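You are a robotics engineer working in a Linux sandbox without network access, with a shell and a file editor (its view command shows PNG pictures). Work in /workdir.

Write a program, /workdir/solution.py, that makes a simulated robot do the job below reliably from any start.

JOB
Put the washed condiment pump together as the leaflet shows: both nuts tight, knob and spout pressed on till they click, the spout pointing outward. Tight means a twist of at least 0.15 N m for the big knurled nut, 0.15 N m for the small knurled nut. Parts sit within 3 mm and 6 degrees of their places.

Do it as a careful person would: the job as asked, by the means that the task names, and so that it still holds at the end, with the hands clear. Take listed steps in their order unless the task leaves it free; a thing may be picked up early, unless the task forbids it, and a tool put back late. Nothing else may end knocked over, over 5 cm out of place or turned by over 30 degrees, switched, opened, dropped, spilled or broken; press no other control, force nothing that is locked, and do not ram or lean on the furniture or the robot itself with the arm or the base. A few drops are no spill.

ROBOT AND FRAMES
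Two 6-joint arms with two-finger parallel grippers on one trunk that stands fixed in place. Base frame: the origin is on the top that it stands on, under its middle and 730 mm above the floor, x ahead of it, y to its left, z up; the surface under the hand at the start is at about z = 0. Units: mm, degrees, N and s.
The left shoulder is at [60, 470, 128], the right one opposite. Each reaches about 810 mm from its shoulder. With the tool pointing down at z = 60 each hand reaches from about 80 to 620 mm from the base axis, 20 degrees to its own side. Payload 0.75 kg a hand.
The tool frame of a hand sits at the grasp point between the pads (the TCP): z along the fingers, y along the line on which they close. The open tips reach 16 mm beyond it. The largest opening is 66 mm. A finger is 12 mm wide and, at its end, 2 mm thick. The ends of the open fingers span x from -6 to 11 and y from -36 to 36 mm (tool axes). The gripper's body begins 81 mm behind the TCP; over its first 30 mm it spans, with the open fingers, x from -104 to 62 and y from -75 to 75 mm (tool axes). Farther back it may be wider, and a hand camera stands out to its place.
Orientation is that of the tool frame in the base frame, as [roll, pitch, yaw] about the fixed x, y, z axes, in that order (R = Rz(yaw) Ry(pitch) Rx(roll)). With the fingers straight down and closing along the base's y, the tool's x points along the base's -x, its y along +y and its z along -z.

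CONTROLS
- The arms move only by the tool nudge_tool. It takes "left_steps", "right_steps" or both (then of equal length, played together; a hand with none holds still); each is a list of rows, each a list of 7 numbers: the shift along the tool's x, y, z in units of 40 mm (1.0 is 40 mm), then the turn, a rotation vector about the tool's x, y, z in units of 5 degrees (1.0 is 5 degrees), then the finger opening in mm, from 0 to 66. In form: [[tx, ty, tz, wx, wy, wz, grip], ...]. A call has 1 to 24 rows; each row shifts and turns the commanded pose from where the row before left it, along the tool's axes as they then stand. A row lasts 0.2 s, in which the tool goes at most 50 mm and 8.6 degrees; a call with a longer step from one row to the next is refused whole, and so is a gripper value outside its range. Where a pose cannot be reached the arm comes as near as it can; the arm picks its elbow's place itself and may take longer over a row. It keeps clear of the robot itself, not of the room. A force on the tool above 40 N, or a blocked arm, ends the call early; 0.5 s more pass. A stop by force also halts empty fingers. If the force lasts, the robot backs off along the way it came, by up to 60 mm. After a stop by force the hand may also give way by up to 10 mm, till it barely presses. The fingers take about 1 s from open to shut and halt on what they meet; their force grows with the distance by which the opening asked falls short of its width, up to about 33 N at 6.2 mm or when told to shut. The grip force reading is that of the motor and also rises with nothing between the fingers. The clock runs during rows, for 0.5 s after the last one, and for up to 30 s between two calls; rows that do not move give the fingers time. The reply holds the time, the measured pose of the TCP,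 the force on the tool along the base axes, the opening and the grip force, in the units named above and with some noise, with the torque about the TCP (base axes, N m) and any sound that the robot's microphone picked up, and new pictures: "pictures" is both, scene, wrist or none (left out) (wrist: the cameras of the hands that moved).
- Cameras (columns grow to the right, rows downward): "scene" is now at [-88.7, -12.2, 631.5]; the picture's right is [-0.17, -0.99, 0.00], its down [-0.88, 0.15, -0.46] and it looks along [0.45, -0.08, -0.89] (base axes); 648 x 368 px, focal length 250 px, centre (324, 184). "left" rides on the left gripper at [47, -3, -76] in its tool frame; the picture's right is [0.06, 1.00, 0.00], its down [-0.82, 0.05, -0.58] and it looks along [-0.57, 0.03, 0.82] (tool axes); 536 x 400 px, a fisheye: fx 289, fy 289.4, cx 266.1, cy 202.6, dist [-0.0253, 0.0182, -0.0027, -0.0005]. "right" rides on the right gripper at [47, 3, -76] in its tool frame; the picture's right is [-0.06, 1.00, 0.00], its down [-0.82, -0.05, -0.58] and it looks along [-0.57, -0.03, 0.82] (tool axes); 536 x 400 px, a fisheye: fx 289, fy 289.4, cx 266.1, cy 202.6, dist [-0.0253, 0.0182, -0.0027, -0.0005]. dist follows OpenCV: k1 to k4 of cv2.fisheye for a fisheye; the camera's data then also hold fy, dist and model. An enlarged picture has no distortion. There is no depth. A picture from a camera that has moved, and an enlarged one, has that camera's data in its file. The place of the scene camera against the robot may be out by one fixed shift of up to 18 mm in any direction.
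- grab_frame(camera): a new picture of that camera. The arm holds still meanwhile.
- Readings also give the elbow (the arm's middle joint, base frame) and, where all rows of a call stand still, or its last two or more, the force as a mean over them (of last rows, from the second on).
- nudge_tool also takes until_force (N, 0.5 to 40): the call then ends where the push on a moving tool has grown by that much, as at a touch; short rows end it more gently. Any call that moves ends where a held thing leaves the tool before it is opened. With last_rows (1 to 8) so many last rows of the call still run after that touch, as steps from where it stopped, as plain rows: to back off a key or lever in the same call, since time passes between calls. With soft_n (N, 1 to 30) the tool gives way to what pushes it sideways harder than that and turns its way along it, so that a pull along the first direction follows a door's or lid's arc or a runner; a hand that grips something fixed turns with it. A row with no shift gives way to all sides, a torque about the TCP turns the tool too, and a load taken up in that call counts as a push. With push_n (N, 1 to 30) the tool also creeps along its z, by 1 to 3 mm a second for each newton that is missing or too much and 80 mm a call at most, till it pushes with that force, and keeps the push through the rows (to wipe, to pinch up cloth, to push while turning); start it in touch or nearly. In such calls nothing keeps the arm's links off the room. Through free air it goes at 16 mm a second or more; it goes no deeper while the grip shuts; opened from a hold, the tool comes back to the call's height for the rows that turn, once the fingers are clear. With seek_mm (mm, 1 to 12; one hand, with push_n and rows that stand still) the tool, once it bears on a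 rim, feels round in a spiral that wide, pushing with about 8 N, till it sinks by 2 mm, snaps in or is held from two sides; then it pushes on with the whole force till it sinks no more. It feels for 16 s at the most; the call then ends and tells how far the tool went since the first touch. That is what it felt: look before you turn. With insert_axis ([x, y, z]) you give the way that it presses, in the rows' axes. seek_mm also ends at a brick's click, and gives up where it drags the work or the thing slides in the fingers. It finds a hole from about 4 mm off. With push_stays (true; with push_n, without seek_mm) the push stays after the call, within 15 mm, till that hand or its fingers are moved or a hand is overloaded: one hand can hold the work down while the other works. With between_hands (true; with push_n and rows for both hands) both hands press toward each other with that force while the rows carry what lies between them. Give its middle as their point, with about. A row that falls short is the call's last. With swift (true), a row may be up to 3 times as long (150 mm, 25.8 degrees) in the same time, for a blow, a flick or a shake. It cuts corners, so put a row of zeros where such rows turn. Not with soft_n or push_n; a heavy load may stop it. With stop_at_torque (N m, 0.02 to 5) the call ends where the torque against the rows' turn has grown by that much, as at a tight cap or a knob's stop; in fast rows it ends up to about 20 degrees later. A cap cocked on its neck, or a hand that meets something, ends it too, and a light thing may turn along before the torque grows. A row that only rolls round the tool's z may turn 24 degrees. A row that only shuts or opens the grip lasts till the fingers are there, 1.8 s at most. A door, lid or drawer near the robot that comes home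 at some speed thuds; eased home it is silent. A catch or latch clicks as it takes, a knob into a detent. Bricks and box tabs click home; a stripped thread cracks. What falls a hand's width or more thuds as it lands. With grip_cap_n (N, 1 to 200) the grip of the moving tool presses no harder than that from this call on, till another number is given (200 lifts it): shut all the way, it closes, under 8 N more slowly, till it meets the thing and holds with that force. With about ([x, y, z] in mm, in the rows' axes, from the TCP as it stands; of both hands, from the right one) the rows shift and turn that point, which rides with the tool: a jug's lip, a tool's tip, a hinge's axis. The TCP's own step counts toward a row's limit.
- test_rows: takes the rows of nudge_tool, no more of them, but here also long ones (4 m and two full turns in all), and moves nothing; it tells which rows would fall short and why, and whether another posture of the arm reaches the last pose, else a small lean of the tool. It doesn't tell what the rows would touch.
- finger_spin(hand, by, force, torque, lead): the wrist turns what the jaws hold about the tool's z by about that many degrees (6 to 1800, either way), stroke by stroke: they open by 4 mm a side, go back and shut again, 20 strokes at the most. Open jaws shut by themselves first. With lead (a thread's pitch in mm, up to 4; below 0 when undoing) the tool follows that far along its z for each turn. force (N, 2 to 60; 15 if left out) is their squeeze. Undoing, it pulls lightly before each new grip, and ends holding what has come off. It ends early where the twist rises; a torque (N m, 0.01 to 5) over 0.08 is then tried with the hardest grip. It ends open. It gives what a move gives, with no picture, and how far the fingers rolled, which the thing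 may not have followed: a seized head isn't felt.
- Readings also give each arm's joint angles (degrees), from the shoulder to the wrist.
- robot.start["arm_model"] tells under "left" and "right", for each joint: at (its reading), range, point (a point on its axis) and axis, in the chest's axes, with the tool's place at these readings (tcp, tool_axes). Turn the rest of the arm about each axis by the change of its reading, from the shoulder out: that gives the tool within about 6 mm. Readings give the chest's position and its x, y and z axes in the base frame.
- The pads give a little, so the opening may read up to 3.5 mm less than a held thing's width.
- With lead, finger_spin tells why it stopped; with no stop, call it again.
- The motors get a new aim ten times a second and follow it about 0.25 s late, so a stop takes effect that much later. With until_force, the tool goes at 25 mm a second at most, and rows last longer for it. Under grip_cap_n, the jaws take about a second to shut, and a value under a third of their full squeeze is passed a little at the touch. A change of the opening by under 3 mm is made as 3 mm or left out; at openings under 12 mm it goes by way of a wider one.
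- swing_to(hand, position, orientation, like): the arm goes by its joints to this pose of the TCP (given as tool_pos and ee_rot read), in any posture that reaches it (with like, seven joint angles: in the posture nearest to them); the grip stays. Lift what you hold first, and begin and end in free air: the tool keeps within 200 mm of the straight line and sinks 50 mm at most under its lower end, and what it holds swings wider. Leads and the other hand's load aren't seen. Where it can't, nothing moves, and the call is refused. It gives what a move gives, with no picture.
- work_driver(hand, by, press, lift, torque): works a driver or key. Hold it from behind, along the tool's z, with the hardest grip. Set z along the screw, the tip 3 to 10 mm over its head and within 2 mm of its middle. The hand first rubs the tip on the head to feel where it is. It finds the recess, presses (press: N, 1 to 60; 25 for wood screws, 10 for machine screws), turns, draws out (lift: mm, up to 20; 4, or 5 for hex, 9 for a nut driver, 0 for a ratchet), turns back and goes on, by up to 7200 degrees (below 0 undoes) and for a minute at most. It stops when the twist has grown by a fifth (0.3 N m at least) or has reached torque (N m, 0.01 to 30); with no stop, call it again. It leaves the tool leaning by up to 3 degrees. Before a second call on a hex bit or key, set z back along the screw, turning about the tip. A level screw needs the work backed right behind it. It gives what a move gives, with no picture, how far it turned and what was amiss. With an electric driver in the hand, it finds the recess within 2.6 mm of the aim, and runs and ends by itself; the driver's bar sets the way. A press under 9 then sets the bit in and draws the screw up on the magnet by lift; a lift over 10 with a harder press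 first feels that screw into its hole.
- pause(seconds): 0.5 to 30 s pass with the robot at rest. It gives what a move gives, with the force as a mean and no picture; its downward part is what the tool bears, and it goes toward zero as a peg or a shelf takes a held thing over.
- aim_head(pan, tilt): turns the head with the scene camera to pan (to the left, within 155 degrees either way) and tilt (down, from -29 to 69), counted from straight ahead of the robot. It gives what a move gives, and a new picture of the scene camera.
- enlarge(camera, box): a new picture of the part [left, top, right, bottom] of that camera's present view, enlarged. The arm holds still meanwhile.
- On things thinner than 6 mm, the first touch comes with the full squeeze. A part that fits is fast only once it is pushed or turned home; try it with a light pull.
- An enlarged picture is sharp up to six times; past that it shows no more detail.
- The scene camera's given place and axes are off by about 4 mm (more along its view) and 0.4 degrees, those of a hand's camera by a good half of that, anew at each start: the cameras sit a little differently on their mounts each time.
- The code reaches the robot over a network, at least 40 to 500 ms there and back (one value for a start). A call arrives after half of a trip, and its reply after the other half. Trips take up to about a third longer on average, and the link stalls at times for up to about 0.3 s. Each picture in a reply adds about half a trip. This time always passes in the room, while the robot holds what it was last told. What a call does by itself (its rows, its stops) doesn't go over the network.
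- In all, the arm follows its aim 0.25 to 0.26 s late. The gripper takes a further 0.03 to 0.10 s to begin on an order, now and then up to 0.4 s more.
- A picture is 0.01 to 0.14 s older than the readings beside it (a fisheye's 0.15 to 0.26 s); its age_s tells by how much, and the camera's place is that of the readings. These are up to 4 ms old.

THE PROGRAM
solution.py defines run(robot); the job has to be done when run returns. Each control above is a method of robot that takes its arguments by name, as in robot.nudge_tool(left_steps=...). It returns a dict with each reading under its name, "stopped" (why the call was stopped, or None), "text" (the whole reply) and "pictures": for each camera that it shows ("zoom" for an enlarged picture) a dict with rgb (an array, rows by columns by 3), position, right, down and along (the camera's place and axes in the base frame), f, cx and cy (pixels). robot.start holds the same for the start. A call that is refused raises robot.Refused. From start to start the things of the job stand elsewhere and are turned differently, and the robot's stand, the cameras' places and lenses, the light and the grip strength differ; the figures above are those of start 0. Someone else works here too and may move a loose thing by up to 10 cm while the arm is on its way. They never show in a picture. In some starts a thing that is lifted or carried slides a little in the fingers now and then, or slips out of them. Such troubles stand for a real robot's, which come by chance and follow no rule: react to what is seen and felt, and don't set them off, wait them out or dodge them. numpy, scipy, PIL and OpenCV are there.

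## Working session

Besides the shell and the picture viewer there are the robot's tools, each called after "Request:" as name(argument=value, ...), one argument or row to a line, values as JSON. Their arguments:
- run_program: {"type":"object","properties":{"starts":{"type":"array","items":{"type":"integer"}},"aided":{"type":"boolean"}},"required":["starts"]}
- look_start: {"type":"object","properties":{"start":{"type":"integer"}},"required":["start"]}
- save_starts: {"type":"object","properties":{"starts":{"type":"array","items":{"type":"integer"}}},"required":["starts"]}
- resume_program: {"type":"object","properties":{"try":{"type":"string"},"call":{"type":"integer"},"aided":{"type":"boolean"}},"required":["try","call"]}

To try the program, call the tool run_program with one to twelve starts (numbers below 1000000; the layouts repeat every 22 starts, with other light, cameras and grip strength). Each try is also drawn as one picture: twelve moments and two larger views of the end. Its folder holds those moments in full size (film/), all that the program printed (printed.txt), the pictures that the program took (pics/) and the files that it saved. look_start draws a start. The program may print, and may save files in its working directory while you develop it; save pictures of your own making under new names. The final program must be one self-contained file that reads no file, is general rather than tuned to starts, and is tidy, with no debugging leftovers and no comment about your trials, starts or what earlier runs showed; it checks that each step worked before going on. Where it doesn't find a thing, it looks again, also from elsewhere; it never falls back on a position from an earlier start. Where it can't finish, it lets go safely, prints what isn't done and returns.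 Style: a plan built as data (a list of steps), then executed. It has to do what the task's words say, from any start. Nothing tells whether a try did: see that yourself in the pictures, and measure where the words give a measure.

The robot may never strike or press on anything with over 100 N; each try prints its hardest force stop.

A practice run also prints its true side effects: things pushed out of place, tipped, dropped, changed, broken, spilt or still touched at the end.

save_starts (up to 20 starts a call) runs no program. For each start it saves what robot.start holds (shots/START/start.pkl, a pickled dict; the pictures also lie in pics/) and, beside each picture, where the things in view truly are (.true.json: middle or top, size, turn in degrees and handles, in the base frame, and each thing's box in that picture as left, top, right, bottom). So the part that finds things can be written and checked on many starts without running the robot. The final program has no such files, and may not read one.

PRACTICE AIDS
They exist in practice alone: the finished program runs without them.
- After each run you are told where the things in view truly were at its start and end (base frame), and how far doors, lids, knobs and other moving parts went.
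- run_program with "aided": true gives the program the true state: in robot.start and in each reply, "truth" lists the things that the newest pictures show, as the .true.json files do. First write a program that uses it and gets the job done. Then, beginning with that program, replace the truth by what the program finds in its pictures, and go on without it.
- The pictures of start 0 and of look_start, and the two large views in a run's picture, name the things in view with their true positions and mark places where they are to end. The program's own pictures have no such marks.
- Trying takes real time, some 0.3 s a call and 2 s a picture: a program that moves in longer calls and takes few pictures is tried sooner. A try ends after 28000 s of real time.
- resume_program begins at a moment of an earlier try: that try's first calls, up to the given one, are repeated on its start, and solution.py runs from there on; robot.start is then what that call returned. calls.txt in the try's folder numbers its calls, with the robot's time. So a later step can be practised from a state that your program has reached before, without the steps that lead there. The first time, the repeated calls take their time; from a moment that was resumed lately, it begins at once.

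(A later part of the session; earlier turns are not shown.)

Request:
run_program(
  starts=[2202,2203,2206,2207,2209,2210,2217,2219,2201,2213,2214,2218],
)

```text
start 2202: the program ran to its end; ended at 1012 s after 508 calls; force stops 0; side effects: none; picture: runs/072_start2202/film.png
truly, at the start (base frame, mm): pump body middle [366.0, -185.0, 64.0], turned -77.0 degrees; inlet ball middle [336.0, -35.0, 18.0], turned 162.0 degrees; outlet ball middle [483.0, -164.0, 7.0], turned -165.0 degrees; spring middle [82.0, -18.0, 29.0], turned -61.0 degrees; plunger middle [415.0, -142.0, 11.0], turned 33.0 degrees; cover plate middle [429.0, -390.0, 24.0], turned -88.0 degrees; portion collar middle [181.0, -170.0, 8.0], turned -103.0 degrees; portion collar middle [282.0, -195.0, 8.0], turned -121.0 degrees; big knurled nut middle [468.0, -236.0, 11.0], turned 14.0 degrees; small knurled nut middle [152.0, -372.0, 7.0], turned -37.0 degrees; plunger knob middle [210.0, -313.0, 19.0], turned -88.0 degrees; pump spout middle [214.0, -9.0, 13.0], turned -114.0 degrees; divider middle [334.0, 380.0, 36.0], turned -90.0 degrees; dispenser lid middle [439.0, 540.0, 18.0], turned -90.0 degrees; divider middle [334.0, 347.0, 36.0], turned -90.0 degrees; label dispenser middle [304.0, 540.0, 35.0], turned -90.0 degrees
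truly, at the end (base frame, mm): pump body middle [365.0, -186.0, 64.0], turned -78.0 degrees; inlet ball middle [359.0, -153.0, 28.0], turned 144.0 degrees; outlet ball middle [373.0, -223.0, 124.0], turned -123.0 degrees; plunger middle [358.0, -154.0, 125.0], turned -177.0 degrees; cover plate middle [365.0, -187.0, 89.0], turned -78.0 degrees; portion collar middle [359.0, -154.0, 121.0], turned 58.0 degrees; portion collar middle [358.0, -154.0, 136.0], turned -63.0 degrees; big knurled nut middle [359.0, -154.0, 103.0], turned -92.0 degrees; small knurled nut middle [373.0, -222.0, 100.0], turned -53.0 degrees; plunger knob middle [358.0, -154.0, 177.0], turned 34.0 degrees; pump spout middle [378.0, -249.0, 135.0], turned -79.0 degrees; divider middle [334.0, 380.0, 36.0], turned -90.0 degrees; label dispenser middle [304.0, 540.0, 35.0], turned -90.0 degrees; divider middle [334.0, 347.0, 36.0], turned -90.0 degrees; divider middle [334.0, 314.0, 36.0], turned -90.0 degrees; dispenser lid middle [439.0, 540.0, 18.0], turned -90.0 degrees
put the knob on the rod: the knob is not where it was
put the knob on the rod: the knob is not where it was
The pump is put together.

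start 2203: the program ran to its end; ended at 1218 s after 521 calls; force stops 0; side effects: none; picture: runs/072_start2203/film.png
truly, at the start (base frame, mm): pump body middle [345.0, -238.0, 64.0], turned 62.0 degrees; inlet ball middle [234.0, 122.0, 10.0], turned 97.0 degrees; outlet ball middle [130.0, 59.0, 7.0], turned -106.0 degrees; spring middle [98.0, -27.0, 29.0], turned -177.0 degrees; plunger middle [326.0, -116.0, 49.0], turned 99.0 degrees; cover plate middle [389.0, -429.0, 24.0], turned -88.0 degrees; portion collar middle [236.0, -259.0, 8.0], turned -60.0 degrees; portion collar middle [241.0, -537.0, 12.0], turned -176.0 degrees; big knurled nut middle [169.0, -180.0, 11.0], turned 26.0 degrees; small knurled nut middle [313.0, -382.0, 15.0], turned -32.0 degrees; plunger knob middle [199.0, -349.0, 21.0], turned -31.0 degrees; pump spout middle [363.0, 127.0, 17.0], turned 174.0 degrees; leaflet middle [558.0, 490.0, 133.0], turned -90.0 degrees; dispenser lid middle [389.0, 490.0, 18.0], turned -90.0 degrees; drying board middle [315.0, -432.0, 10.0], turned -88.0 degrees; divider middle [284.0, 329.0, 36.0], turned -90.0 degrees
truly, at the end (base frame, mm): pump body middle [341.0, -241.0, 64.0], turned 61.0 degrees; plunger middle [325.0, -270.0, 125.0], turned -111.0 degrees; cover plate middle [341.0, -241.0, 89.0], turned 61.0 degrees; portion collar middle [325.0, -270.0, 121.0], turned 31.0 degrees; portion collar middle [325.0, -270.0, 136.0], turned -55.0 degrees; big knurled nut middle [325.0, -270.0, 103.0], turned 146.0 degrees; small knurled nut middle [359.0, -209.0, 100.0], turned 47.0 degrees; plunger knob middle [325.0, -270.0, 177.0], turned -120.0 degrees; pump spout middle [372.0, -186.0, 135.0], turned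 60.0 degrees; dispenser lid middle [389.0, 490.0, 18.0], turned -90.0 degrees; label dispenser middle [254.0, 490.0, 35.0], turned -90.0 degrees; drying board middle [315.0, -432.0, 10.0], turned -88.0 degrees; divider middle [284.0, 329.0, 36.0], turned -90.0 degrees; leaflet middle [558.0, 490.0, 133.0], turned -90.0 degrees; divider middle [284.0, 296.0, 36.0], turned -90.0 degrees; divider middle [284.0, 263.0, 36.0], turned -90.0 degrees
The pump is put together.

start 2206: the program did not end by itself; ended at 13 s after 14 calls; force stops 0; side effects: none; picture: runs/072_start2206/film.png
truly, at the start (base frame, mm): pump body middle [297.0, -144.0, 64.0], turned -32.0 degrees; inlet ball middle [476.0, 141.0, 10.0], turned 178.0 degrees; outlet ball middle [176.0, 45.0, 7.0], turned 77.0 degrees; spring middle [413.0, 199.0, 29.0], turned 106.0 degrees; plunger middle [264.0, 141.0, 49.0], turned -150.0 degrees; cover plate middle [438.0, -405.0, 24.0], turned -92.0 degrees; portion collar middle [312.0, -261.0, 8.0], turned -109.0 degrees; portion collar middle [224.0, -257.0, 8.0], turned 37.0 degrees; big knurled nut middle [124.0, -161.0, 11.0], turned -44.0 degrees; small knurled nut middle [461.0, -161.0, 7.0], turned 41.0 degrees; plunger knob middle [473.0, -243.0, 13.0], turned -2.0 degrees; pump spout middle [156.0, -35.0, 17.0], turned -74.0 degrees; peg board middle [344.0, 35.0, 16.0], turned -90.0 degrees; divider middle [334.0, 215.0, 36.0], turned -90.0 degrees; divider middle [334.0, 248.0, 36.0], turned -90.0 degrees; divider middle [334.0, 281.0, 36.0], turned -90.0 degrees
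truly, at the end (base frame, mm): pump body middle [297.0, -144.0, 64.0], turned -32.0 degrees; inlet ball middle [476.0, 141.0, 10.0], turned 178.0 degrees; outlet ball middle [176.0, 45.0, 7.0], turned 77.0 degrees; spring middle [413.0, 199.0, 29.0], turned 106.0 degrees; plunger middle [264.0, 141.0, 49.0], turned -150.0 degrees; cover plate middle [438.0, -405.0, 24.0], turned -92.0 degrees; portion collar middle [312.0, -261.0, 8.0], turned -109.0 degrees; portion collar middle [224.0, -257.0, 8.0], turned 37.0 degrees; big knurled nut middle [124.0, -161.0, 11.0], turned -44.0 degrees; small knurled nut middle [461.0, -161.0, 7.0], turned 41.0 degrees; plunger knob middle [473.0, -243.0, 13.0], turned -2.0 degrees; pump spout middle [156.0, -35.0, 17.0], turned -74.0 degrees; divider middle [334.0, 380.0, 36.0], turned -90.0 degrees; label dispenser middle [304.0, 540.0, 35.0], turned -90.0 degrees; divider middle [334.0, 347.0, 36.0], turned -90.0 degrees; drying board middle [364.0, -403.0, 10.0], turned -92.0 degrees

start 2207: the program ran to its end; ended at 1026 s after 516 calls; force stops 0; side effects: none; picture: runs/072_start2207/film.png
truly, at the start (base frame, mm): pump body middle [334.0, -219.0, 64.0], turned 178.0 degrees; inlet ball middle [436.0, -75.0, 10.0], turned 132.0 degrees; outlet ball middle [161.0, -260.0, 7.0], turned -14.0 degrees; spring middle [464.0, -144.0, 29.0], turned -113.0 degrees; plunger middle [485.0, 117.0, 49.0], turned 140.0 degrees; cover plate middle [418.0, -385.0, 24.0], turned -90.0 degrees; portion collar middle [220.0, -221.0, 8.0], turned 57.0 degrees; portion collar middle [327.0, -512.0, 8.0], turned -164.0 degrees; big knurled nut middle [260.0, -106.0, 11.0], turned -136.0 degrees; small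 knurled nut middle [145.0, -320.0, 7.0], turned 157.0 degrees; plunger knob middle [93.0, -248.0, 13.0], turned 7.0 degrees; pump spout middle [296.0, 134.0, 19.0], turned -139.0 degrees; divider middle [334.0, 380.0, 36.0], turned -90.0 degrees; dispenser lid middle [439.0, 540.0, 18.0], turned -90.0 degrees; divider middle [334.0, 347.0, 36.0], turned -90.0 degrees; label dispenser middle [304.0, 540.0, 35.0], turned -90.0 degrees
truly, at the end (base frame, mm): pump body middle [333.0, -220.0, 64.0], turned 178.0 degrees; outlet ball middle [296.0, -218.0, 124.0], turned 164.0 degrees; plunger middle [366.0, -221.0, 125.0], turned -133.0 degrees; cover plate middle [332.0, -220.0, 89.0], turned 177.0 degrees; portion collar middle [366.0, -221.0, 121.0], turned -126.0 degrees; portion collar middle [366.0, -221.0, 136.0], turned 28.0 degrees; big knurled nut middle [366.0, -221.0, 103.0], turned -48.0 degrees; small knurled nut middle [296.0, -219.0, 100.0], turned -5.0 degrees; plunger knob middle [366.0, -221.0, 177.0], turned -10.0 degrees; pump spout middle [269.0, -217.0, 135.0], turned 177.0 degrees; divider middle [334.0, 380.0, 36.0], turned -90.0 degrees; label dispenser middle [304.0, 540.0, 35.0], turned -90.0 degrees; divider middle [334.0, 347.0, 36.0], turned -90.0 degrees; drying board middle [344.0, -385.0, 10.0], turned -90.0 degrees; dispenser lid middle [439.0, 540.0, 18.0], turned -90.0 degrees; divider middle [334.0, 314.0, 36.0], turned -90.0 degrees
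put the knob on the rod: the knob is not where it was
The pump is put together.

start 2209: the program did not end by itself; ended at 8 s after 14 calls; force stops 0; side effects: none; picture: runs/072_start2209/film.png
truly, at the start (base frame, mm): pump body middle [408.0, -107.0, 64.0], turned 176.0 degrees; inlet ball middle [292.0, -211.0, 10.0], turned 158.0 degrees; spring middle [169.0, 21.0, 29.0], turned 173.0 degrees; plunger middle [474.0, 202.0, 11.0], turned -10.0 degrees; cover plate middle [436.0, -371.0, 24.0], turned -84.0 degrees; portion collar middle [442.0, -475.0, 12.0], turned 56.0 degrees; portion collar middle [346.0, -276.0, 12.0], turned 120.0 degrees; big knurled nut middle [219.0, -162.0, 11.0], turned -56.0 degrees; small knurled nut middle [264.0, -350.0, 15.0], turned 101.0 degrees; plunger knob middle [183.0, -316.0, 13.0], turned -152.0 degrees; pump spout middle [439.0, 5.0, 18.0], turned 157.0 degrees; divider middle [334.0, 380.0, 36.0], turned -90.0 degrees; dispenser lid middle [439.0, 540.0, 18.0], turned -90.0 degrees; divider middle [334.0, 347.0, 36.0], turned -90.0 degrees; label dispenser middle [304.0, 540.0, 35.0], turned -90.0 degrees; divider middle [334.0, 314.0, 36.0], turned -90.0 degrees
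truly, at the end (base frame, mm): pump body middle [408.0, -107.0, 64.0], turned 176.0 degrees; inlet ball middle [292.0, -211.0, 10.0], turned 158.0 degrees; spring middle [169.0, 21.0, 29.0], turned 173.0 degrees; plunger middle [474.0, 202.0, 11.0], turned -10.0 degrees; cover plate middle [436.0, -371.0, 24.0], turned -84.0 degrees; portion collar middle [442.0, -475.0, 12.0], turned 56.0 degrees; portion collar middle [346.0, -276.0, 12.0], turned 120.0 degrees; big knurled nut middle [219.0, -162.0, 11.0], turned -56.0 degrees; small knurled nut middle [264.0, -350.0, 15.0], turned 101.0 degrees; plunger knob middle [183.0, -316.0, 13.0], turned -152.0 degrees; pump spout middle [439.0, 5.0, 18.0], turned 157.0 degrees; divider middle [334.0, 380.0, 36.0], turned -90.0 degrees; label dispenser middle [304.0, 540.0, 35.0], turned -90.0 degrees; divider middle [334.0, 347.0, 36.0], turned -90.0 degrees; dispenser lid middle [439.0, 540.0, 18.0], turned -90.0 degrees; divider middle [334.0, 314.0, 36.0], turned -90.0 degrees

start 2210: the program ran to its end; ended at 1442 s after 559 calls; force stops 0; side effects: none; picture: runs/072_start2210/film.png
truly, at the start (base frame, mm): pump body middle [337.0, -157.0, 64.0], turned 119.0 degrees; inlet ball middle [445.0, 25.0, 18.0], turned -23.0 degrees; outlet ball middle [260.0, 152.0, 7.0], turned -19.0 degrees; spring middle [177.0, 22.0, 29.0], turned -121.0 degrees; plunger middle [569.0, 108.0, 49.0], turned -55.0 degrees; cover plate middle [423.0, -385.0, 24.0], turned -89.0 degrees; portion collar middle [355.0, -490.0, 12.0], turned 120.0 degrees; portion collar middle [526.0, -412.0, 8.0], turned -63.0 degrees; big knurled nut middle [209.0, -137.0, 11.0], turned 145.0 degrees; small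 knurled nut middle [338.0, -404.0, 15.0], turned -24.0 degrees; plunger knob middle [169.0, -311.0, 13.0], turned -174.0 degrees; pump spout middle [501.0, 156.0, 11.0], turned 118.0 degrees; divider middle [334.0, 380.0, 36.0], turned -90.0 degrees; dispenser lid middle [439.0, 540.0, 18.0], turned -90.0 degrees; divider middle [334.0, 347.0, 36.0], turned -90.0 degrees; drying board middle [349.0, -386.0, 10.0], turned -89.0 degrees
truly, at the end (base frame, mm): pump body middle [336.0, -158.0, 64.0], turned 118.0 degrees; plunger middle [352.0, -188.0, 125.0], turned -162.0 degrees; cover plate middle [337.0, -159.0, 89.0], turned 118.0 degrees; portion collar middle [352.0, -188.0, 136.0], turned -114.0 degrees; portion collar middle [352.0, -187.0, 121.0], turned -139.0 degrees; big knurled nut middle [352.0, -187.0, 103.0], turned -65.0 degrees; small knurled nut middle [319.0, -126.0, 100.0], turned 116.0 degrees; plunger knob middle [352.0, -188.0, 177.0], turned -101.0 degrees; pump spout middle [306.0, -102.0, 135.0], turned 119.0 degrees; divider middle [334.0, 380.0, 36.0], turned -90.0 degrees; label dispenser middle [304.0, 540.0, 35.0], turned -90.0 degrees; divider middle [334.0, 347.0, 36.0], turned -90.0 degrees; dispenser lid middle [439.0, 540.0, 18.0], turned -90.0 degrees; drying board middle [349.0, -386.0, 10.0], turned -89.0 degrees; divider middle [334.0, 314.0, 36.0], turned -90.0 degrees; divider middle [334.0, 281.0, 36.0], turned -90.0 degrees
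put the spout on the riser: the spout has shifted in the fingers
The pump is put together.

start 2217: the program ran to its end; ended at 824 s after 462 calls; force stops 0; side effects: none; picture: runs/072_start2217/film.png
truly, at the start (base frame, mm): pump body middle [420.0, -192.0, 64.0], turned 145.0 degrees; inlet ball middle [348.0, -27.0, 18.0], turned 134.0 degrees; outlet ball middle [349.0, 21.0, 15.0], turned 106.0 degrees; spring middle [330.0, 88.0, 37.0], turned -37.0 degrees; plunger middle [350.0, -79.0, 49.0], turned 48.0 degrees; cover plate middle [401.0, -382.0, 24.0], turned -93.0 degrees; portion collar middle [248.0, -431.0, 16.0], turned -30.0 degrees; portion collar middle [246.0, -225.0, 8.0], turned -163.0 degrees; big knurled nut middle [264.0, -99.0, 11.0], turned -7.0 degrees; small knurled nut middle [351.0, -507.0, 7.0], turned -172.0 degrees; plunger knob middle [287.0, -295.0, 21.0], turned -48.0 degrees; pump spout middle [153.0, -48.0, 11.0], turned 149.0 degrees; divider middle [334.0, 380.0, 36.0], turned -90.0 degrees; dispenser lid middle [439.0, 540.0, 18.0], turned -90.0 degrees; divider middle [334.0, 347.0, 36.0], turned -90.0 degrees; leaflet middle [607.0, 540.0, 133.0], turned -90.0 degrees
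truly, at the end (base frame, mm): pump body middle [419.0, -192.0, 64.0], turned 144.0 degrees; inlet ball middle [446.0, -212.0, 28.0], turned 159.0 degrees; outlet ball middle [389.0, -171.0, 124.0], turned 179.0 degrees; spring middle [447.0, -211.0, 47.0], turned -65.0 degrees; plunger middle [446.0, -212.0, 125.0], turned 27.0 degrees; cover plate middle [419.0, -192.0, 89.0], turned 144.0 degrees; portion collar middle [446.0, -212.0, 136.0], turned -142.0 degrees; portion collar middle [446.0, -212.0, 121.0], turned 71.0 degrees; big knurled nut middle [446.0, -211.0, 103.0], turned 77.0 degrees; small knurled nut middle [389.0, -171.0, 100.0], turned -38.0 degrees; plunger knob middle [446.0, -212.0, 177.0], turned -68.0 degrees; pump spout middle [368.0, -155.0, 135.0], turned 144.0 degrees; divider middle [334.0, 380.0, 36.0], turned -90.0 degrees; label dispenser middle [304.0, 540.0, 35.0], turned -90.0 degrees; divider middle [334.0, 347.0, 36.0], turned -90.0 degrees; dispenser lid middle [439.0, 540.0, 18.0], turned -90.0 degrees
The pump is put together.

start 2219: the program ran to its end; ended at 908 s after 481 calls; force stops 0; side effects: none; picture: runs/072_start2219/film.png
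truly, at the start (base frame, mm): pump body middle [338.0, -192.0, 64.0], turned -88.0 degrees; inlet ball middle [364.0, -21.0, 18.0], turned 71.0 degrees; outlet ball middle [410.0, -132.0, 7.0], turned 92.0 degrees; spring middle [442.0, 66.0, 37.0], turned -131.0 degrees; plunger middle [213.0, -89.0, 49.0], turned 124.0 degrees; cover plate middle [418.0, -385.0, 24.0], turned -90.0 degrees; portion collar middle [215.0, -151.0, 8.0], turned 116.0 degrees; portion collar middle [410.0, -199.0, 8.0], turned 57.0 degrees; big knurled nut middle [136.0, -198.0, 11.0], turned -175.0 degrees; small knurled nut middle [424.0, -500.0, 7.0], turned -46.0 degrees; plunger knob middle [251.0, -225.0, 13.0], turned 96.0 degrees; pump spout middle [258.0, 86.0, 18.0], turned 144.0 degrees; divider middle [334.0, 379.0, 36.0], turned -90.0 degrees; dispenser lid middle [439.0, 540.0, 18.0], turned -90.0 degrees; divider middle [334.0, 346.0, 36.0], turned -90.0 degrees; leaflet middle [608.0, 540.0, 133.0], turned -90.0 degrees
truly, at the end (base frame, mm): pump body middle [336.0, -193.0, 64.0], turned -90.0 degrees; inlet ball middle [336.0, -160.0, 28.0], turned 25.0 degrees; outlet ball middle [336.0, -231.0, 124.0], turned -69.0 degrees; spring middle [337.0, -159.0, 47.0], turned -55.0 degrees; plunger middle [336.0, -160.0, 125.0], turned 95.0 degrees; cover plate middle [337.0, -193.0, 89.0], turned -90.0 degrees; portion collar middle [336.0, -160.0, 121.0], turned -36.0 degrees; portion collar middle [336.0, -161.0, 136.0], turned -48.0 degrees; big knurled nut middle [336.0, -160.0, 103.0], turned 171.0 degrees; small knurled nut middle [337.0, -230.0, 100.0], turned -178.0 degrees; plunger knob middle [336.0, -160.0, 177.0], turned -174.0 degrees; pump spout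 middle [337.0, -257.0, 135.0], turned -90.0 degrees; divider middle [334.0, 379.0, 36.0], turned -90.0 degrees; label dispenser middle [304.0, 540.0, 35.0], turned -90.0 degrees; divider middle [334.0, 346.0, 36.0], turned -90.0 degrees; divider middle [334.0, 313.0, 36.0], turned -90.0 degrees
The pump is put together.

start 2201: the program ran to its end; ended at 871 s after 445 calls; force stops 0; side effects: sp spout is still touched; picture: runs/072_start2201/film.png
truly, at the start (base frame, mm): pump body middle [254.0, -155.0, 64.0], turned -93.0 degrees; inlet ball middle [49.0, -101.0, 10.0], turned -164.0 degrees; outlet ball middle [309.0, -61.0, 7.0], turned -172.0 degrees; spring middle [258.0, -260.0, 29.0], turned -168.0 degrees; plunger middle [202.0, -26.0, 57.0], turned -40.0 degrees; cover plate middle [390.0, -392.0, 24.0], turned -91.0 degrees; portion collar middle [389.0, -261.0, 8.0], turned -141.0 degrees; portion collar middle [328.0, -221.0, 8.0], turned 82.0 degrees; big knurled nut middle [215.0, -498.0, 16.0], turned 178.0 degrees; small knurled nut middle [125.0, -242.0, 7.0], turned 138.0 degrees; plunger knob middle [361.0, -165.0, 13.0], turned -177.0 degrees; pump spout middle [460.0, 120.0, 17.0], turned 157.0 degrees; dispenser lid middle [389.0, 540.0, 18.0], turned -90.0 degrees; leaflet middle [558.0, 540.0, 133.0], turned -90.0 degrees; divider middle [284.0, 379.0, 36.0], turned -90.0 degrees; drying board middle [316.0, -391.0, 10.0], turned -91.0 degrees
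truly, at the end (base frame, mm): pump body middle [253.0, -156.0, 64.0], turned -94.0 degrees; outlet ball middle [251.0, -192.0, 124.0], turned -1.0 degrees; plunger middle [255.0, -123.0, 125.0], turned -148.0 degrees; cover plate middle [254.0, -156.0, 89.0], turned -94.0 degrees; portion collar middle [389.0, -261.0, 8.0], turned -141.0 degrees; portion collar middle [328.0, -221.0, 8.0], turned 82.0 degrees; big knurled nut middle [256.0, -123.0, 103.0], turned -5.0 degrees; small knurled nut middle [251.0, -193.0, 100.0], turned 151.0 degrees; plunger knob middle [361.0, -165.0, 13.0], turned -177.0 degrees; pump spout middle [339.0, -454.0, 283.0], turned 80.0 degrees; divider middle [284.0, 379.0, 36.0], turned -90.0 degrees; divider middle [284.0, 346.0, 36.0], turned -90.0 degrees; dispenser lid middle [389.0, 540.0, 18.0], turned -90.0 degrees; label dispenser middle [254.0, 540.0, 35.0], turned -90.0 degrees; drying board middle [316.0, -391.0, 10.0], turned -91.0 degrees; divider middle [284.0, 313.0, 36.0], turned -90.0 degrees
put the spout on the riser: there is no clear way for the arm
put the spout on the riser: the arm does not reach there
put the spout on the riser: there is no room to set the spout down
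put the spout on the riser: the arm does not reach there
put the spout on the riser: there is no room to set the spout down
put the spout on the riser: the arm does not reach there
put the spout on the riser: there is no room to set the spout down
put the spout on the riser: the arm does not reach there
put the spout on the riser: there is no room to set the spout down
put the spout on the riser: the arm does not reach there
Gave up: 10 tries have failed. Not done: put the spout on the riser; point the spout outward; press the spout on; put the first collar on the rod; put the second collar on the rod; put the knob on the rod; press the knob on; take the hands away

start 2213: the program ran to its end; ended at 987 s after 553 calls; force stops 0; side effects: none; picture: runs/072_start2213/film.png
truly, at the start (base frame, mm): pump body middle [319.0, -139.0, 64.0], turned 148.0 degrees; inlet ball middle [481.0, 119.0, 10.0], turned -115.0 degrees; outlet ball middle [439.0, 196.0, 7.0], turned -51.0 degrees; spring middle [193.0, -12.0, 14.0], turned 89.0 degrees; plunger middle [448.0, -106.0, 49.0], turned 18.0 degrees; cover plate middle [418.0, -385.0, 24.0], turned -90.0 degrees; portion collar middle [453.0, -243.0, 8.0], turned -144.0 degrees; portion collar middle [246.0, -488.0, 12.0], turned 9.0 degrees; big knurled nut middle [156.0, -327.0, 11.0], turned -52.0 degrees; small knurled nut middle [177.0, -244.0, 7.0], turned 147.0 degrees; plunger knob middle [255.0, -368.0, 21.0], turned 86.0 degrees; pump spout middle [174.0, 95.0, 17.0], turned -160.0 degrees; divider middle [334.0, 380.0, 36.0], turned -90.0 degrees; dispenser lid middle [439.0, 540.0, 18.0], turned -90.0 degrees; divider middle [334.0, 347.0, 36.0], turned -90.0 degrees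; label dispenser middle [304.0, 540.0, 35.0], turned -90.0 degrees
truly, at the end (base frame, mm): pump body middle [318.0, -140.0, 64.0], turned 147.0 degrees; outlet ball middle [286.0, -120.0, 124.0], turned -100.0 degrees; plunger middle [345.0, -158.0, 125.0], turned 13.0 degrees; cover plate middle [317.0, -140.0, 89.0], turned 146.0 degrees; portion collar middle [345.0, -158.0, 121.0], turned -117.0 degrees; portion collar middle [345.0, -158.0, 136.0], turned 176.0 degrees; big knurled nut middle [345.0, -158.0, 103.0], turned -112.0 degrees; small knurled nut middle [287.0, -120.0, 100.0], turned 147.0 degrees; plunger knob middle [345.0, -158.0, 177.0], turned -6.0 degrees; pump spout middle [264.0, -105.0, 135.0], turned 147.0 degrees; divider middle [334.0, 380.0, 36.0], turned -90.0 degrees; label dispenser middle [304.0, 540.0, 35.0], turned -90.0 degrees; divider middle [334.0, 347.0, 36.0], turned -90.0 degrees; drying board middle [344.0, -385.0, 10.0], turned -90.0 degrees; dispenser lid middle [439.0, 540.0, 18.0], turned -90.0 degrees; divider middle [334.0, 314.0, 36.0], turned -90.0 degrees
The pump is put together.

start 2214: the program ran to its end; ended at 1184 s after 517 calls; force stops 0; side effects: none; picture: runs/072_start2214/film.png
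truly, at the start (base frame, mm): pump body middle [352.0, -171.0, 64.0], turned -74.0 degrees; inlet ball middle [109.0, -83.0, 10.0], turned -116.0 degrees; outlet ball middle [439.0, -102.0, 7.0], turned 166.0 degrees; spring middle [483.0, -42.0, 14.0], turned 90.0 degrees; plunger middle [489.0, 135.0, 49.0], turned 158.0 degrees; cover plate middle [425.0, -376.0, 24.0], turned -91.0 degrees; portion collar middle [222.0, -230.0, 8.0], turned 27.0 degrees; portion collar middle [196.0, -114.0, 8.0], turned -66.0 degrees; big knurled nut middle [450.0, -175.0, 11.0], turned 77.0 degrees; small knurled nut middle [200.0, -398.0, 7.0], turned -147.0 degrees; plunger knob middle [240.0, -498.0, 13.0], turned 178.0 degrees; pump spout middle [321.0, -29.0, 21.0], turned 117.0 degrees; divider middle [334.0, 380.0, 36.0], turned -90.0 degrees; dispenser lid middle [439.0, 540.0, 18.0], turned -90.0 degrees; divider middle [334.0, 347.0, 36.0], turned -90.0 degrees; label dispenser middle [304.0, 540.0, 35.0], turned -90.0 degrees
truly, at the end (base frame, mm): pump body middle [350.0, -172.0, 64.0], turned -73.0 degrees; spring middle [341.0, -140.0, 47.0], turned -54.0 degrees; plunger middle [341.0, -141.0, 125.0], turned 54.0 degrees; cover plate middle [350.0, -172.0, 89.0], turned -73.0 degrees; portion collar middle [341.0, -141.0, 121.0], turned 180.0 degrees; portion collar middle [341.0, -141.0, 136.0], turned -81.0 degrees; big knurled nut middle [341.0, -141.0, 103.0], turned -79.0 degrees; small knurled nut middle [361.0, -208.0, 100.0], turned -171.0 degrees; plunger knob middle [341.0, -141.0, 177.0], turned -15.0 degrees; pump spout middle [369.0, -234.0, 135.0], turned -73.0 degrees; divider middle [334.0, 380.0, 36.0], turned -90.0 degrees; label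 dispenser middle [304.0, 540.0, 35.0], turned -90.0 degrees; divider middle [334.0, 347.0, 36.0], turned -90.0 degrees; dispenser lid middle [439.0, 540.0, 18.0], turned -90.0 degrees; divider middle [334.0, 314.0, 36.0], turned -90.0 degrees; drying board middle [351.0, -374.0, 10.0], turned -91.0 degrees
The pump is put together.

start 2218: the program ran to its end; ended at 1022 s after 535 calls; force stops 0; side effects: none; picture: runs/072_start2218/film.png
truly, at the start (base frame, mm): pump body middle [344.0, -170.0, 64.0], turned -90.0 degrees; inlet ball middle [242.0, -163.0, 10.0], turned 170.0 degrees; outlet ball middle [373.0, -58.0, 7.0], turned -153.0 degrees; spring middle [428.0, 194.0, 14.0], turned 2.0 degrees; plunger middle [584.0, 149.0, 11.0], turned -88.0 degrees; cover plate middle [448.0, -391.0, 24.0], turned -89.0 degrees; portion collar middle [253.0, -294.0, 12.0], turned -32.0 degrees; portion collar middle [199.0, -143.0, 8.0], turned -179.0 degrees; big knurled nut middle [152.0, -322.0, 11.0], turned -18.0 degrees; small knurled nut middle [308.0, -334.0, 15.0], turned 31.0 degrees; plunger knob middle [313.0, -414.0, 21.0], turned 53.0 degrees; pump spout middle [458.0, -109.0, 17.0], turned 146.0 degrees; divider middle [334.0, 379.0, 36.0], turned -90.0 degrees; dispenser lid middle [439.0, 540.0, 18.0], turned -90.0 degrees; divider middle [334.0, 346.0, 36.0], turned -90.0 degrees; drying board middle [374.0, -391.0, 10.0], turned -89.0 degrees
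truly, at the end (base frame, mm): pump body middle [342.0, -173.0, 64.0], turned -93.0 degrees; outlet ball middle [340.0, -209.0, 124.0], turned 11.0 degrees; plunger middle [343.0, -140.0, 125.0], turned 48.0 degrees; cover plate middle [341.0, -172.0, 89.0], turned -93.0 degrees; portion collar middle [343.0, -140.0, 136.0], turned 94.0 degrees; portion collar middle [343.0, -139.0, 121.0], turned 27.0 degrees; big knurled nut middle [343.0, -140.0, 103.0], turned -137.0 degrees; small knurled nut middle [340.0, -210.0, 100.0], turned -14.0 degrees; plunger knob middle [343.0, -140.0, 177.0], turned 66.0 degrees; pump spout middle [339.0, -236.0, 135.0], turned -92.0 degrees; divider middle [334.0, 379.0, 36.0], turned -90.0 degrees; label dispenser middle [304.0, 540.0, 35.0], turned -90.0 degrees; divider middle [334.0, 346.0, 36.0], turned -90.0 degrees; drying board middle [374.0, -391.0, 10.0], turned -89.0 degrees; divider middle [334.0, 313.0, 36.0], turned -90.0 degrees; dispenser lid middle [439.0, 540.0, 18.0], turned -90.0 degrees
The pump is put together.
```

```bash
cd /workdir; ls runs | tail -15; for s in 2206 2209; do echo == $s; ls runs/072_start$s; cat runs/072_start$s/printed.txt | tail -20; tail -20 runs/072_start$s/log.txt; cat runs/072_start$s/calls.txt | tail -20; done; free -m; nproc
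```

```text
069_start23
069_start26
069_start27
072_start2201
072_start2202
072_start2203
072_start2206
072_start2207
072_start2209
072_start2210
072_start2213
072_start2214
072_start2217
072_start2218
072_start2219
== 2206
calls.txt
d001_find.jpg
d002_find.jpg
d003_find.jpg
film
film.png
log.txt
pics
printed.txt
solution.py
state_0.pkl
[0 0s] STEP 0 find the parts robot 0 s cpu 0 MB 97
[2 1s] SWING right [ 2.   0.7 -4.2 -0.2  1.1  0.1] [1.5  0.71 0.73]
[4 4s] SWING left [ 1.7 -0.5 -4.3  0.   1.2 -0. ] [ 1.2  -0.51  0.63]
[14 15s] FIND ['first leaflet', 'second leaflet'] 0.22 1s -> first leaflet [ 588. -169.  131.] tilt 120 a0.41; second leaflet [588. 540. 131.] tilt 120 a0.33 d001_find.jpg
[14 27s] FIND ['peg board', 'drying board'] 0.35 5s -> peg board [342.  35.  16.] tilt 0 a0.58; drying board [ 363. -401.   10.] tilt 0 a0.52 d002_find.jpg
[14 35s] FIND ['body'] 0.35 3s -> body [ 296. -143.   64.] tilt 0 a0.67 d003_find.jpg
[14 74s] FIND 8 0.6 10s -> big nut [ 124. -161.   11.] tilt 0 a0.77; small nut [ 459. -161.    7.] tilt 0 a0.78; first collar [ 223. -256.    8.] tilt 0 a0.84; second collar [ 311. -260.    8.] tilt 0 a0.81; outlet ball [175.  45.   7.] tilt 0 a0.76 
1 1.1 s nudge_tool
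2 2.9 s swing_to
3 4.1 s nudge_tool
4 6.7 s swing_to
5 8.2 s aim_head
6 8.8 s enlarge
7 9.3 s enlarge
8 9.8 s enlarge
9 10.2 s enlarge
10 10.7 s enlarge
11 11.1 s enlarge
12 11.7 s enlarge
13 12.1 s enlarge
14 12.5 s enlarge
== 2209
calls.txt
d001_find.jpg
film
film.png
log.txt
pics
printed.txt
solution.py
state_0.pkl
[0 0s] STEP 0 find the parts robot 0 s cpu 1 MB 98
[2 2s] SWING right [ 2.   0.9 -4.4 -0.2  1.   0.1] [1.51 0.89 0.51]
[4 3s] SWING left [ 2.5 -0.3 -4.4  0.   1.  -0.1] [ 2.04 -0.31  0.54]
[14 18s] FIND ['first leaflet', 'second leaflet'] 0.22 1s -> first leaflet [ 579. -176.  131.] tilt 120 a0.42; second leaflet [588. 539. 131.] tilt 120 a0.35 d001_find.jpg
1 0.8 s nudge_tool
2 2.0 s swing_to
3 3.1 s nudge_tool
4 4.2 s swing_to
5 5.4 s aim_head
6 5.9 s enlarge
7 6.2 s enlarge
8 6.5 s enlarge
9 6.8 s enlarge
10 7.0 s enlarge
11 7.3 s enlarge
12 7.6 s enlarge
13 7.9 s enlarge
14 8.2 s enlarge
               total        used        free      shared  buff/cache   available
Mem:            3984         398        2919          13         922        3586
Swap:              0           0           0
2
```

```bash
cd /workdir; cat src/70_search.py
```

```text
# ---------------------------------------------------------------------------
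# Finding things whose places are not known.
# ---------------------------------------------------------------------------

WORK_AREA = Slab(np.array(oblong(700, 960)) + (350, -150), -1, 0)
SQUAT = ("knob", "big nut", "small nut", "first collar", "second collar")
Candidate = namedtuple("Candidate", "evidence score thing")


def oddity(thing):
    """What is held against a squat part that does not stand on its foot."""
    return min(angle_between(thing.axis, Z) / 300, 0.15) * (thing.name in SQUAT)


def widened(mask, pixels):
    return cv2.distanceTransform((~mask).astype(np.uint8), cv2.DIST_L2, 5) <= pixels


def opened(mask, pixels):
    """What is left of a mask where discs of this radius fit into it."""
    return widened(~widened(~mask, pixels), pixels)


def expanses(mask, pixels):
    """The pieces of a mask that are larger than a square of this side."""
    labels = ndimage.label(mask)[0]
    return mask & (np.bincount(labels.ravel()) > pixels ** 2)[labels]


def paint(view, things, grow=0):
    """The mask of the things in a view."""
    mask = np.zeros(view.image.shape[:2], np.uint8)
    for thing in things:
        for shape in thing.shapes:
            points = apply(thing.T, shape.beads())
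            pixels = view.project(points[(points - view.eye) @ view.T[:3, 2] > 5])
            if len(pixels) > 2:
                cv2.fillConvexPoly(mask, cv2.convexHull(np.round(pixels).astype(np.int32)), 1)
    return widened(mask > 0, grow) if grow else mask > 0


def tones(view, table):
    """Masks of the colours, which are judged against that of the table."""
    logs = np.log(np.maximum(view.image, 0) + 6)
    red, green, blue = np.moveaxis(logs - np.median(logs[table], axis=0), 2, 0)
    warm, cool, light = red - green, blue - green, (red + green + blue) / 3
    glaring = (light > -0.05) & (warm < -0.2) & (cool - warm > 0.56)
    return {"red": (warm > 0.4) & (light > -1.1),
            "yellow": (cool < -0.35) & (warm < 0.15) & (light > -0.9),
            "blue": ((warm < -0.38) & (cool > 0.25)) | glaring,
            "white": (cool > 0.1) & (warm > -0.33) & (light > -0.05) & ~glaring,
            "black": (light < -0.5) & (cool > 0.03) & (warm > -0.4),
            "table": (warm > -0.08) & (warm < 0.3) & (cool < 0.1) & (cool > -0.45) & (light > -1.3) & (light < 0.3)}


class Search:
    """Looks through one view. It tries each kind of thing, in each way that it may lie, at the places
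    where the view shows its colour, or edges that nothing known accounts for."""

    def __init__(self, view, bench, hiders):
        self.view, self.bench, self.hiders = view, bench, list(hiders)
        width, height = view.size.astype(int)
        pixels = np.dstack(np.meshgrid(np.arange(0, width, 2), np.arange(0, height, 2)))
        ground = view.on_level(pixels.reshape(-1, 2), 0).reshape(*pixels.shape[:2], 3)
        area = WORK_AREA.covers(ground)
        self.area = cv2.resize(area.astype(np.uint8), (width, height)) > 0
        self.scale = view.scale(np.median(ground[area], axis=0))
        self.area &= ~paint(view, hiders, self.px(4))
        bare = self.area & ~paint(view, bench.others())
        self.tones = tones(view, bare if bare.any() else self.area)
        self.plain = self.tones["table"] | self.tones["blue"] | expanses(self.tones["white"], self.px(80))
        kinds = np.argmax([self.tones[tone] for tone in ("table", "blue", "red", "yellow")] + [~self.plain], axis=0)
        borders = cv2.morphologyEx(kinds.astype(np.uint8), cv2.MORPH_GRADIENT, np.ones((5, 5), np.uint8)) > 0
        view.emphasis, view.fields = np.where(borders, 1, 0.5).astype(np.float32), {}
        view.field(1.5)
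        self.edges = view.fields[0]

    def px(self, mm):
        return max(1, round(mm * self.scale))

    def heed_table(self):
        """Lets those edges count most that border on the table, and so are not printed ones."""
        table = widened(expanses(opened(self.tones["table"], 2), self.px(40)), 4)
        self.edges = self.edges * np.where(table, 1, 0.3).astype(np.float32)[..., None]

    def explain(self):
        """Takes the edges of all known things out of the view's edge field."""
        known = self.bench.others()
        taken = np.zeros(self.area.shape, np.uint8)
        for pixel in np.round(self.view.outline(known, self.hiders, 2.0)[1]).astype(int):
            cv2.circle(taken, pixel.tolist(), self.px(1.6), 1, -1)
        self.view.fields = {0: self.edges * (1 - taken[..., None])}
        plain = self.plain | paint(self.view, self.bench.others(*BOARDS), self.px(2))
        self.odd = self.area & ~plain
        self.enclosed = self.odd & ~opened(~(plain & self.area), self.px(60))

    def share(self, mask, pixels):
        """Which of the places in the picture lie on a mask."""
        return self.view.sample(pixels, mask.view(np.uint8)) > 0

    def peaks(self, image, mm, least):
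        """Where a picture, blurred by so much, is highest all round."""
        shrink = max(1, self.px(mm) // 3)
        image = cv2.resize(image.astype(np.float32), None, None, 1 / shrink, 1 / shrink, cv2.INTER_AREA)
        image = cv2.GaussianBlur(image, (0, 0), self.px(mm) / shrink, borderType=cv2.BORDER_CONSTANT)
        rows, columns = np.nonzero((image > least) & (image == ndimage.maximum_filter(image, 7)))
        spots = []
        for spot in np.c_[columns, rows][np.argsort(-image[rows, columns])] * shrink + shrink // 2:
            if all(norm(spot - other) > self.px(2.5 * mm) for other in spots):
                spots.append(spot)
        return spots

    def spots(self, kind):
        radius, tone = kind.thing.radius, kind.tone
        if kind.thing.name not in PARTS:
            return self.peaks(self.tones[tone], 0.25 * radius, 0.5)
        odd = self.enclosed
        spots = self.peaks(odd & self.tones[tone] if tone else odd, max(3, radius / 5), 0.3 if radius > 70 else 0.12)
        ring = circle(1, 0.2)[0][:, :2] * self.px(radius + 15)
        return [spot for spot in spots if self.share(odd, spot + ring).mean() < 0.6]

    def grounded(self, thing):
        """The thing moved along its line of sight till it rests on the table, a board or a rail."""
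        ray = unit(thing.middle - self.view.eye)
        for height in (0, BOARD_TOP, RAIL_TOP):
            thing = thing.at(shifted(thing.T, ray * (height - thing.beads()[:, 2].min()) / ray[2]))
            beads = thing.beads()
            if (beads[:, 2] > self.bench.floor(beads, -1.5, rails=True) - 3.5).all():
                break
        return thing

    def slid(self, thing, shift):
        """The thing moved on its level, so that it shifts by so much in the picture."""
        goal = self.view.on_level(self.view.project(thing.middle) + shift, thing.middle[2])[0]
        return thing.at(shifted(thing.T, goal - thing.middle))

    def guesses(self, kind, spot):
        """Ways to lay a thing's outline near a spot in the picture, roughly; the best first."""
        view, guesses = self.view, []
        for R in kind.rests + kind.leaning * self.bench.uneven(view.on_level(spot, 10)[0], kind.thing.radius + 8):
            thing = resting(kind.thing, R, 0 * Z)
            thing = thing.at(shifted(thing.T, view.on_level(spot, thing.middle[2])[0] * (1, 1, 0)))
            scale = view.scale(thing.middle)
            _, pixels, normals = view.outline([thing], (), np.clip(thing.radius / 10, 3, 12) * scale)
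            if len(pixels) >= 8:
                reach = 6 + thing.radius * (0.9 if thing.name == "plunger" else 0.5)
                scores, shifts = view.slide(pixels, normals, reach * scale, max(1.5, round(2 * self.scale)))
                best = np.unravel_index(np.argmax(scores), scores.shape)
                guesses.append((scores[best] - oddity(thing), self.slid(thing, shifts[best])))
        return sorted(guesses, key=lambda guess: -guess[0])

    def refined(self, thing):
        hiders = self.hiders + self.bench.others(*BOARDS)
        tilt = 0.05 if thing.name not in PARTS[2:] or abs(thing.axis[2]) > 0.9999 else 5
        for reaches in ((4, 3, 2), (2, 1.5)):
            thing = self.grounded(thing) if thing.name in PARTS else thing
            thing = self.slid(thing, self.view.best_shift([thing], self.px(2), hiders)[0])
            doubt = spread(3, 3, 0.05, tilt, tilt, 5)
            thing = thing.moved(fit([thing], self.view, thing.middle, doubt, None, hiders, reaches).move)
        if thing.name in PARTS:
            thing = self.grounded(thing)
            depth = np.r_[unit(thing.middle - self.view.eye), 0 * Z] * self.bench.uneven(thing.middle, thing.radius + 8)
            thing.doubt = spread(1, 1, 2 * (tilt > 1), 1.5 * tilt, 1.5 * tilt, 3) + 25 * np.outer(depth, depth)
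        return thing

    def weigh(self, thing):
        """How well a thing shows where it is put: its score, and that summed along its outline."""
        view, tone = self.view, KINDS[thing.name].tone
        hiders = self.hiders + self.bench.others(*BOARDS)
        _, pixels, normals = view.outline([thing], hiders, 3.0)
        if thing.name in BOARDS and len(pixels):
            bare = np.any([self.share(self.plain, pixels + side * normals) for side in (-3, 3)], axis=0)
            pixels, normals = pixels[bare], normals[bare]
        in_area = WORK_AREA.covers(thing.T[:3, 3], 300 * (thing.name in LEAFLETS))
        whole = len(thing.edges(view.eye, 3.0 / view.scale(thing.T[:3, 3]))[0]) * (thing.name in PARTS)
        if len(pixels) < max(10, 0.5 * whole) or not in_area or self.bench.collides(thing):
            return Candidate(0, 0, thing)
        score = (view.sample(pixels, view.field(1.5)) * doubled(normals)).sum(1).mean()
        middle = pixels.mean(0)
        if tone:
            inside = paint(view, [thing]) & ~paint(view, hiders)
            score *= min(1, 0.3 + 1.5 * self.tones[tone][inside].sum() / max(inside.sum(), 1))
        if thing.name in PARTS:
            rim = pixels[ConvexHull(pixels, qhull_options="QJ").vertices]
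            score *= min(1, 1.2 - 0.7 * self.share(self.odd, rim + self.px(3) * unit(rim - middle)).mean())
        return Candidate((score - oddity(thing) - 0.15) * len(pixels), score, thing)

    def find(self, kinds, sure):
        """Puts those things of these kinds that show on the bench, the plainest first, and returns them."""
        self.explain()
        trials, drawn, found = [], {}, []
        for kind in kinds:
            name, shapes = kind.thing.name, id(kind.thing.shapes)
            if shapes not in drawn:
                spots = self.spots(kind)
                guesses = [guess for spot in spots for guess in self.guesses(kind, spot)[:max(3, 15 // len(spots))]]
                guesses.sort(key=lambda guess: -guess[0])
                drawn[shapes] = [self.refined(thing) for score, thing in guesses[:15] if score > 0.15]
                if name in BOARDS:
                    drawn[shapes] += [thing.at(thing.T @ frame(R=turn(180 * Z))) for thing in drawn[shapes]]
            trials += [thing.named(name) for thing in drawn[shapes]]
        while candidates := [candidate for candidate in map(self.weigh, trials) if candidate.score > sure]:
            best = max(candidates, key=lambda candidate: candidate.evidence).thing
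            found.append(best)
            self.bench.things[best.name] = best
            self.explain()
            trials = [candidate.thing for candidate in candidates if candidate.thing.name != best.name]
        self.view.fields = {0: self.edges}
        return found

    def clutter(self):
        """Points that fill the space where large unknown things may stand."""
        solid = ~opened(~expanses(opened(self.odd, self.px(5)), self.px(60)), self.px(6))
        corners = WORK_AREA.corners
        ground = np.array(list(itertools.product(*map(np.arange, corners.min(0)[:2], corners.max(0)[:2], (8, 8)), [0])))
        points = []
        for height in range(0, 80, 8):
            ground = ground[self.share(solid, self.view.project(ground + height * Z))] if len(ground) else ground
            points.append(ground + height * Z)
        return np.concatenate(points[1:])


def mosaic(link, scene):
    """The middle of the scene camera's picture, put together from nine enlarged ones."""
    width, height, rows, tiles = 162, 92, [], []
    for top in 40 + height * np.arange(3):
        rows.append([])
        for left in 110 + width * np.arange(3):
            box = [int(edge) for edge in (left, top, left + width, top + height)]
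            tiles.append(link("enlarge", camera="scene", box=box)["pictures"]["zoom"])
            whole = scene["rgb"][top:top + height, left:left + width].astype(float)
            small = cv2.resize(tiles[-1]["rgb"], (width, height), interpolation=cv2.INTER_AREA)
            fair = (whole.max(2) < 240) & (whole.min(2) > 30)
            gain = np.median(whole[fair] / np.maximum(small[fair], 1), axis=0) if fair.any() else 1
            rows[-1].append(np.clip(tiles[-1]["rgb"] * gain, 0, 255))
    return {**tiles[0], "rgb": np.vstack([np.hstack(row) for row in rows])}


def locate_camera(view):
    """Sets the scene camera's pose right by the robot's own stand."""
    trials = []
    for rise in (-12, -4, 4, 12):
        view.T = shifted(view.told, rise * Z)
        view.T = inverse(sight(STAND, view, view.eye, spread(10, 10, 6, 0.3, 0.3, 0.3), UPRIGHTS).move) @ view.T
        trials.append((view.agreement(STAND, UPRIGHTS), view.T))
    view.T = max(trials, key=lambda trial: trial[0])[1]
```

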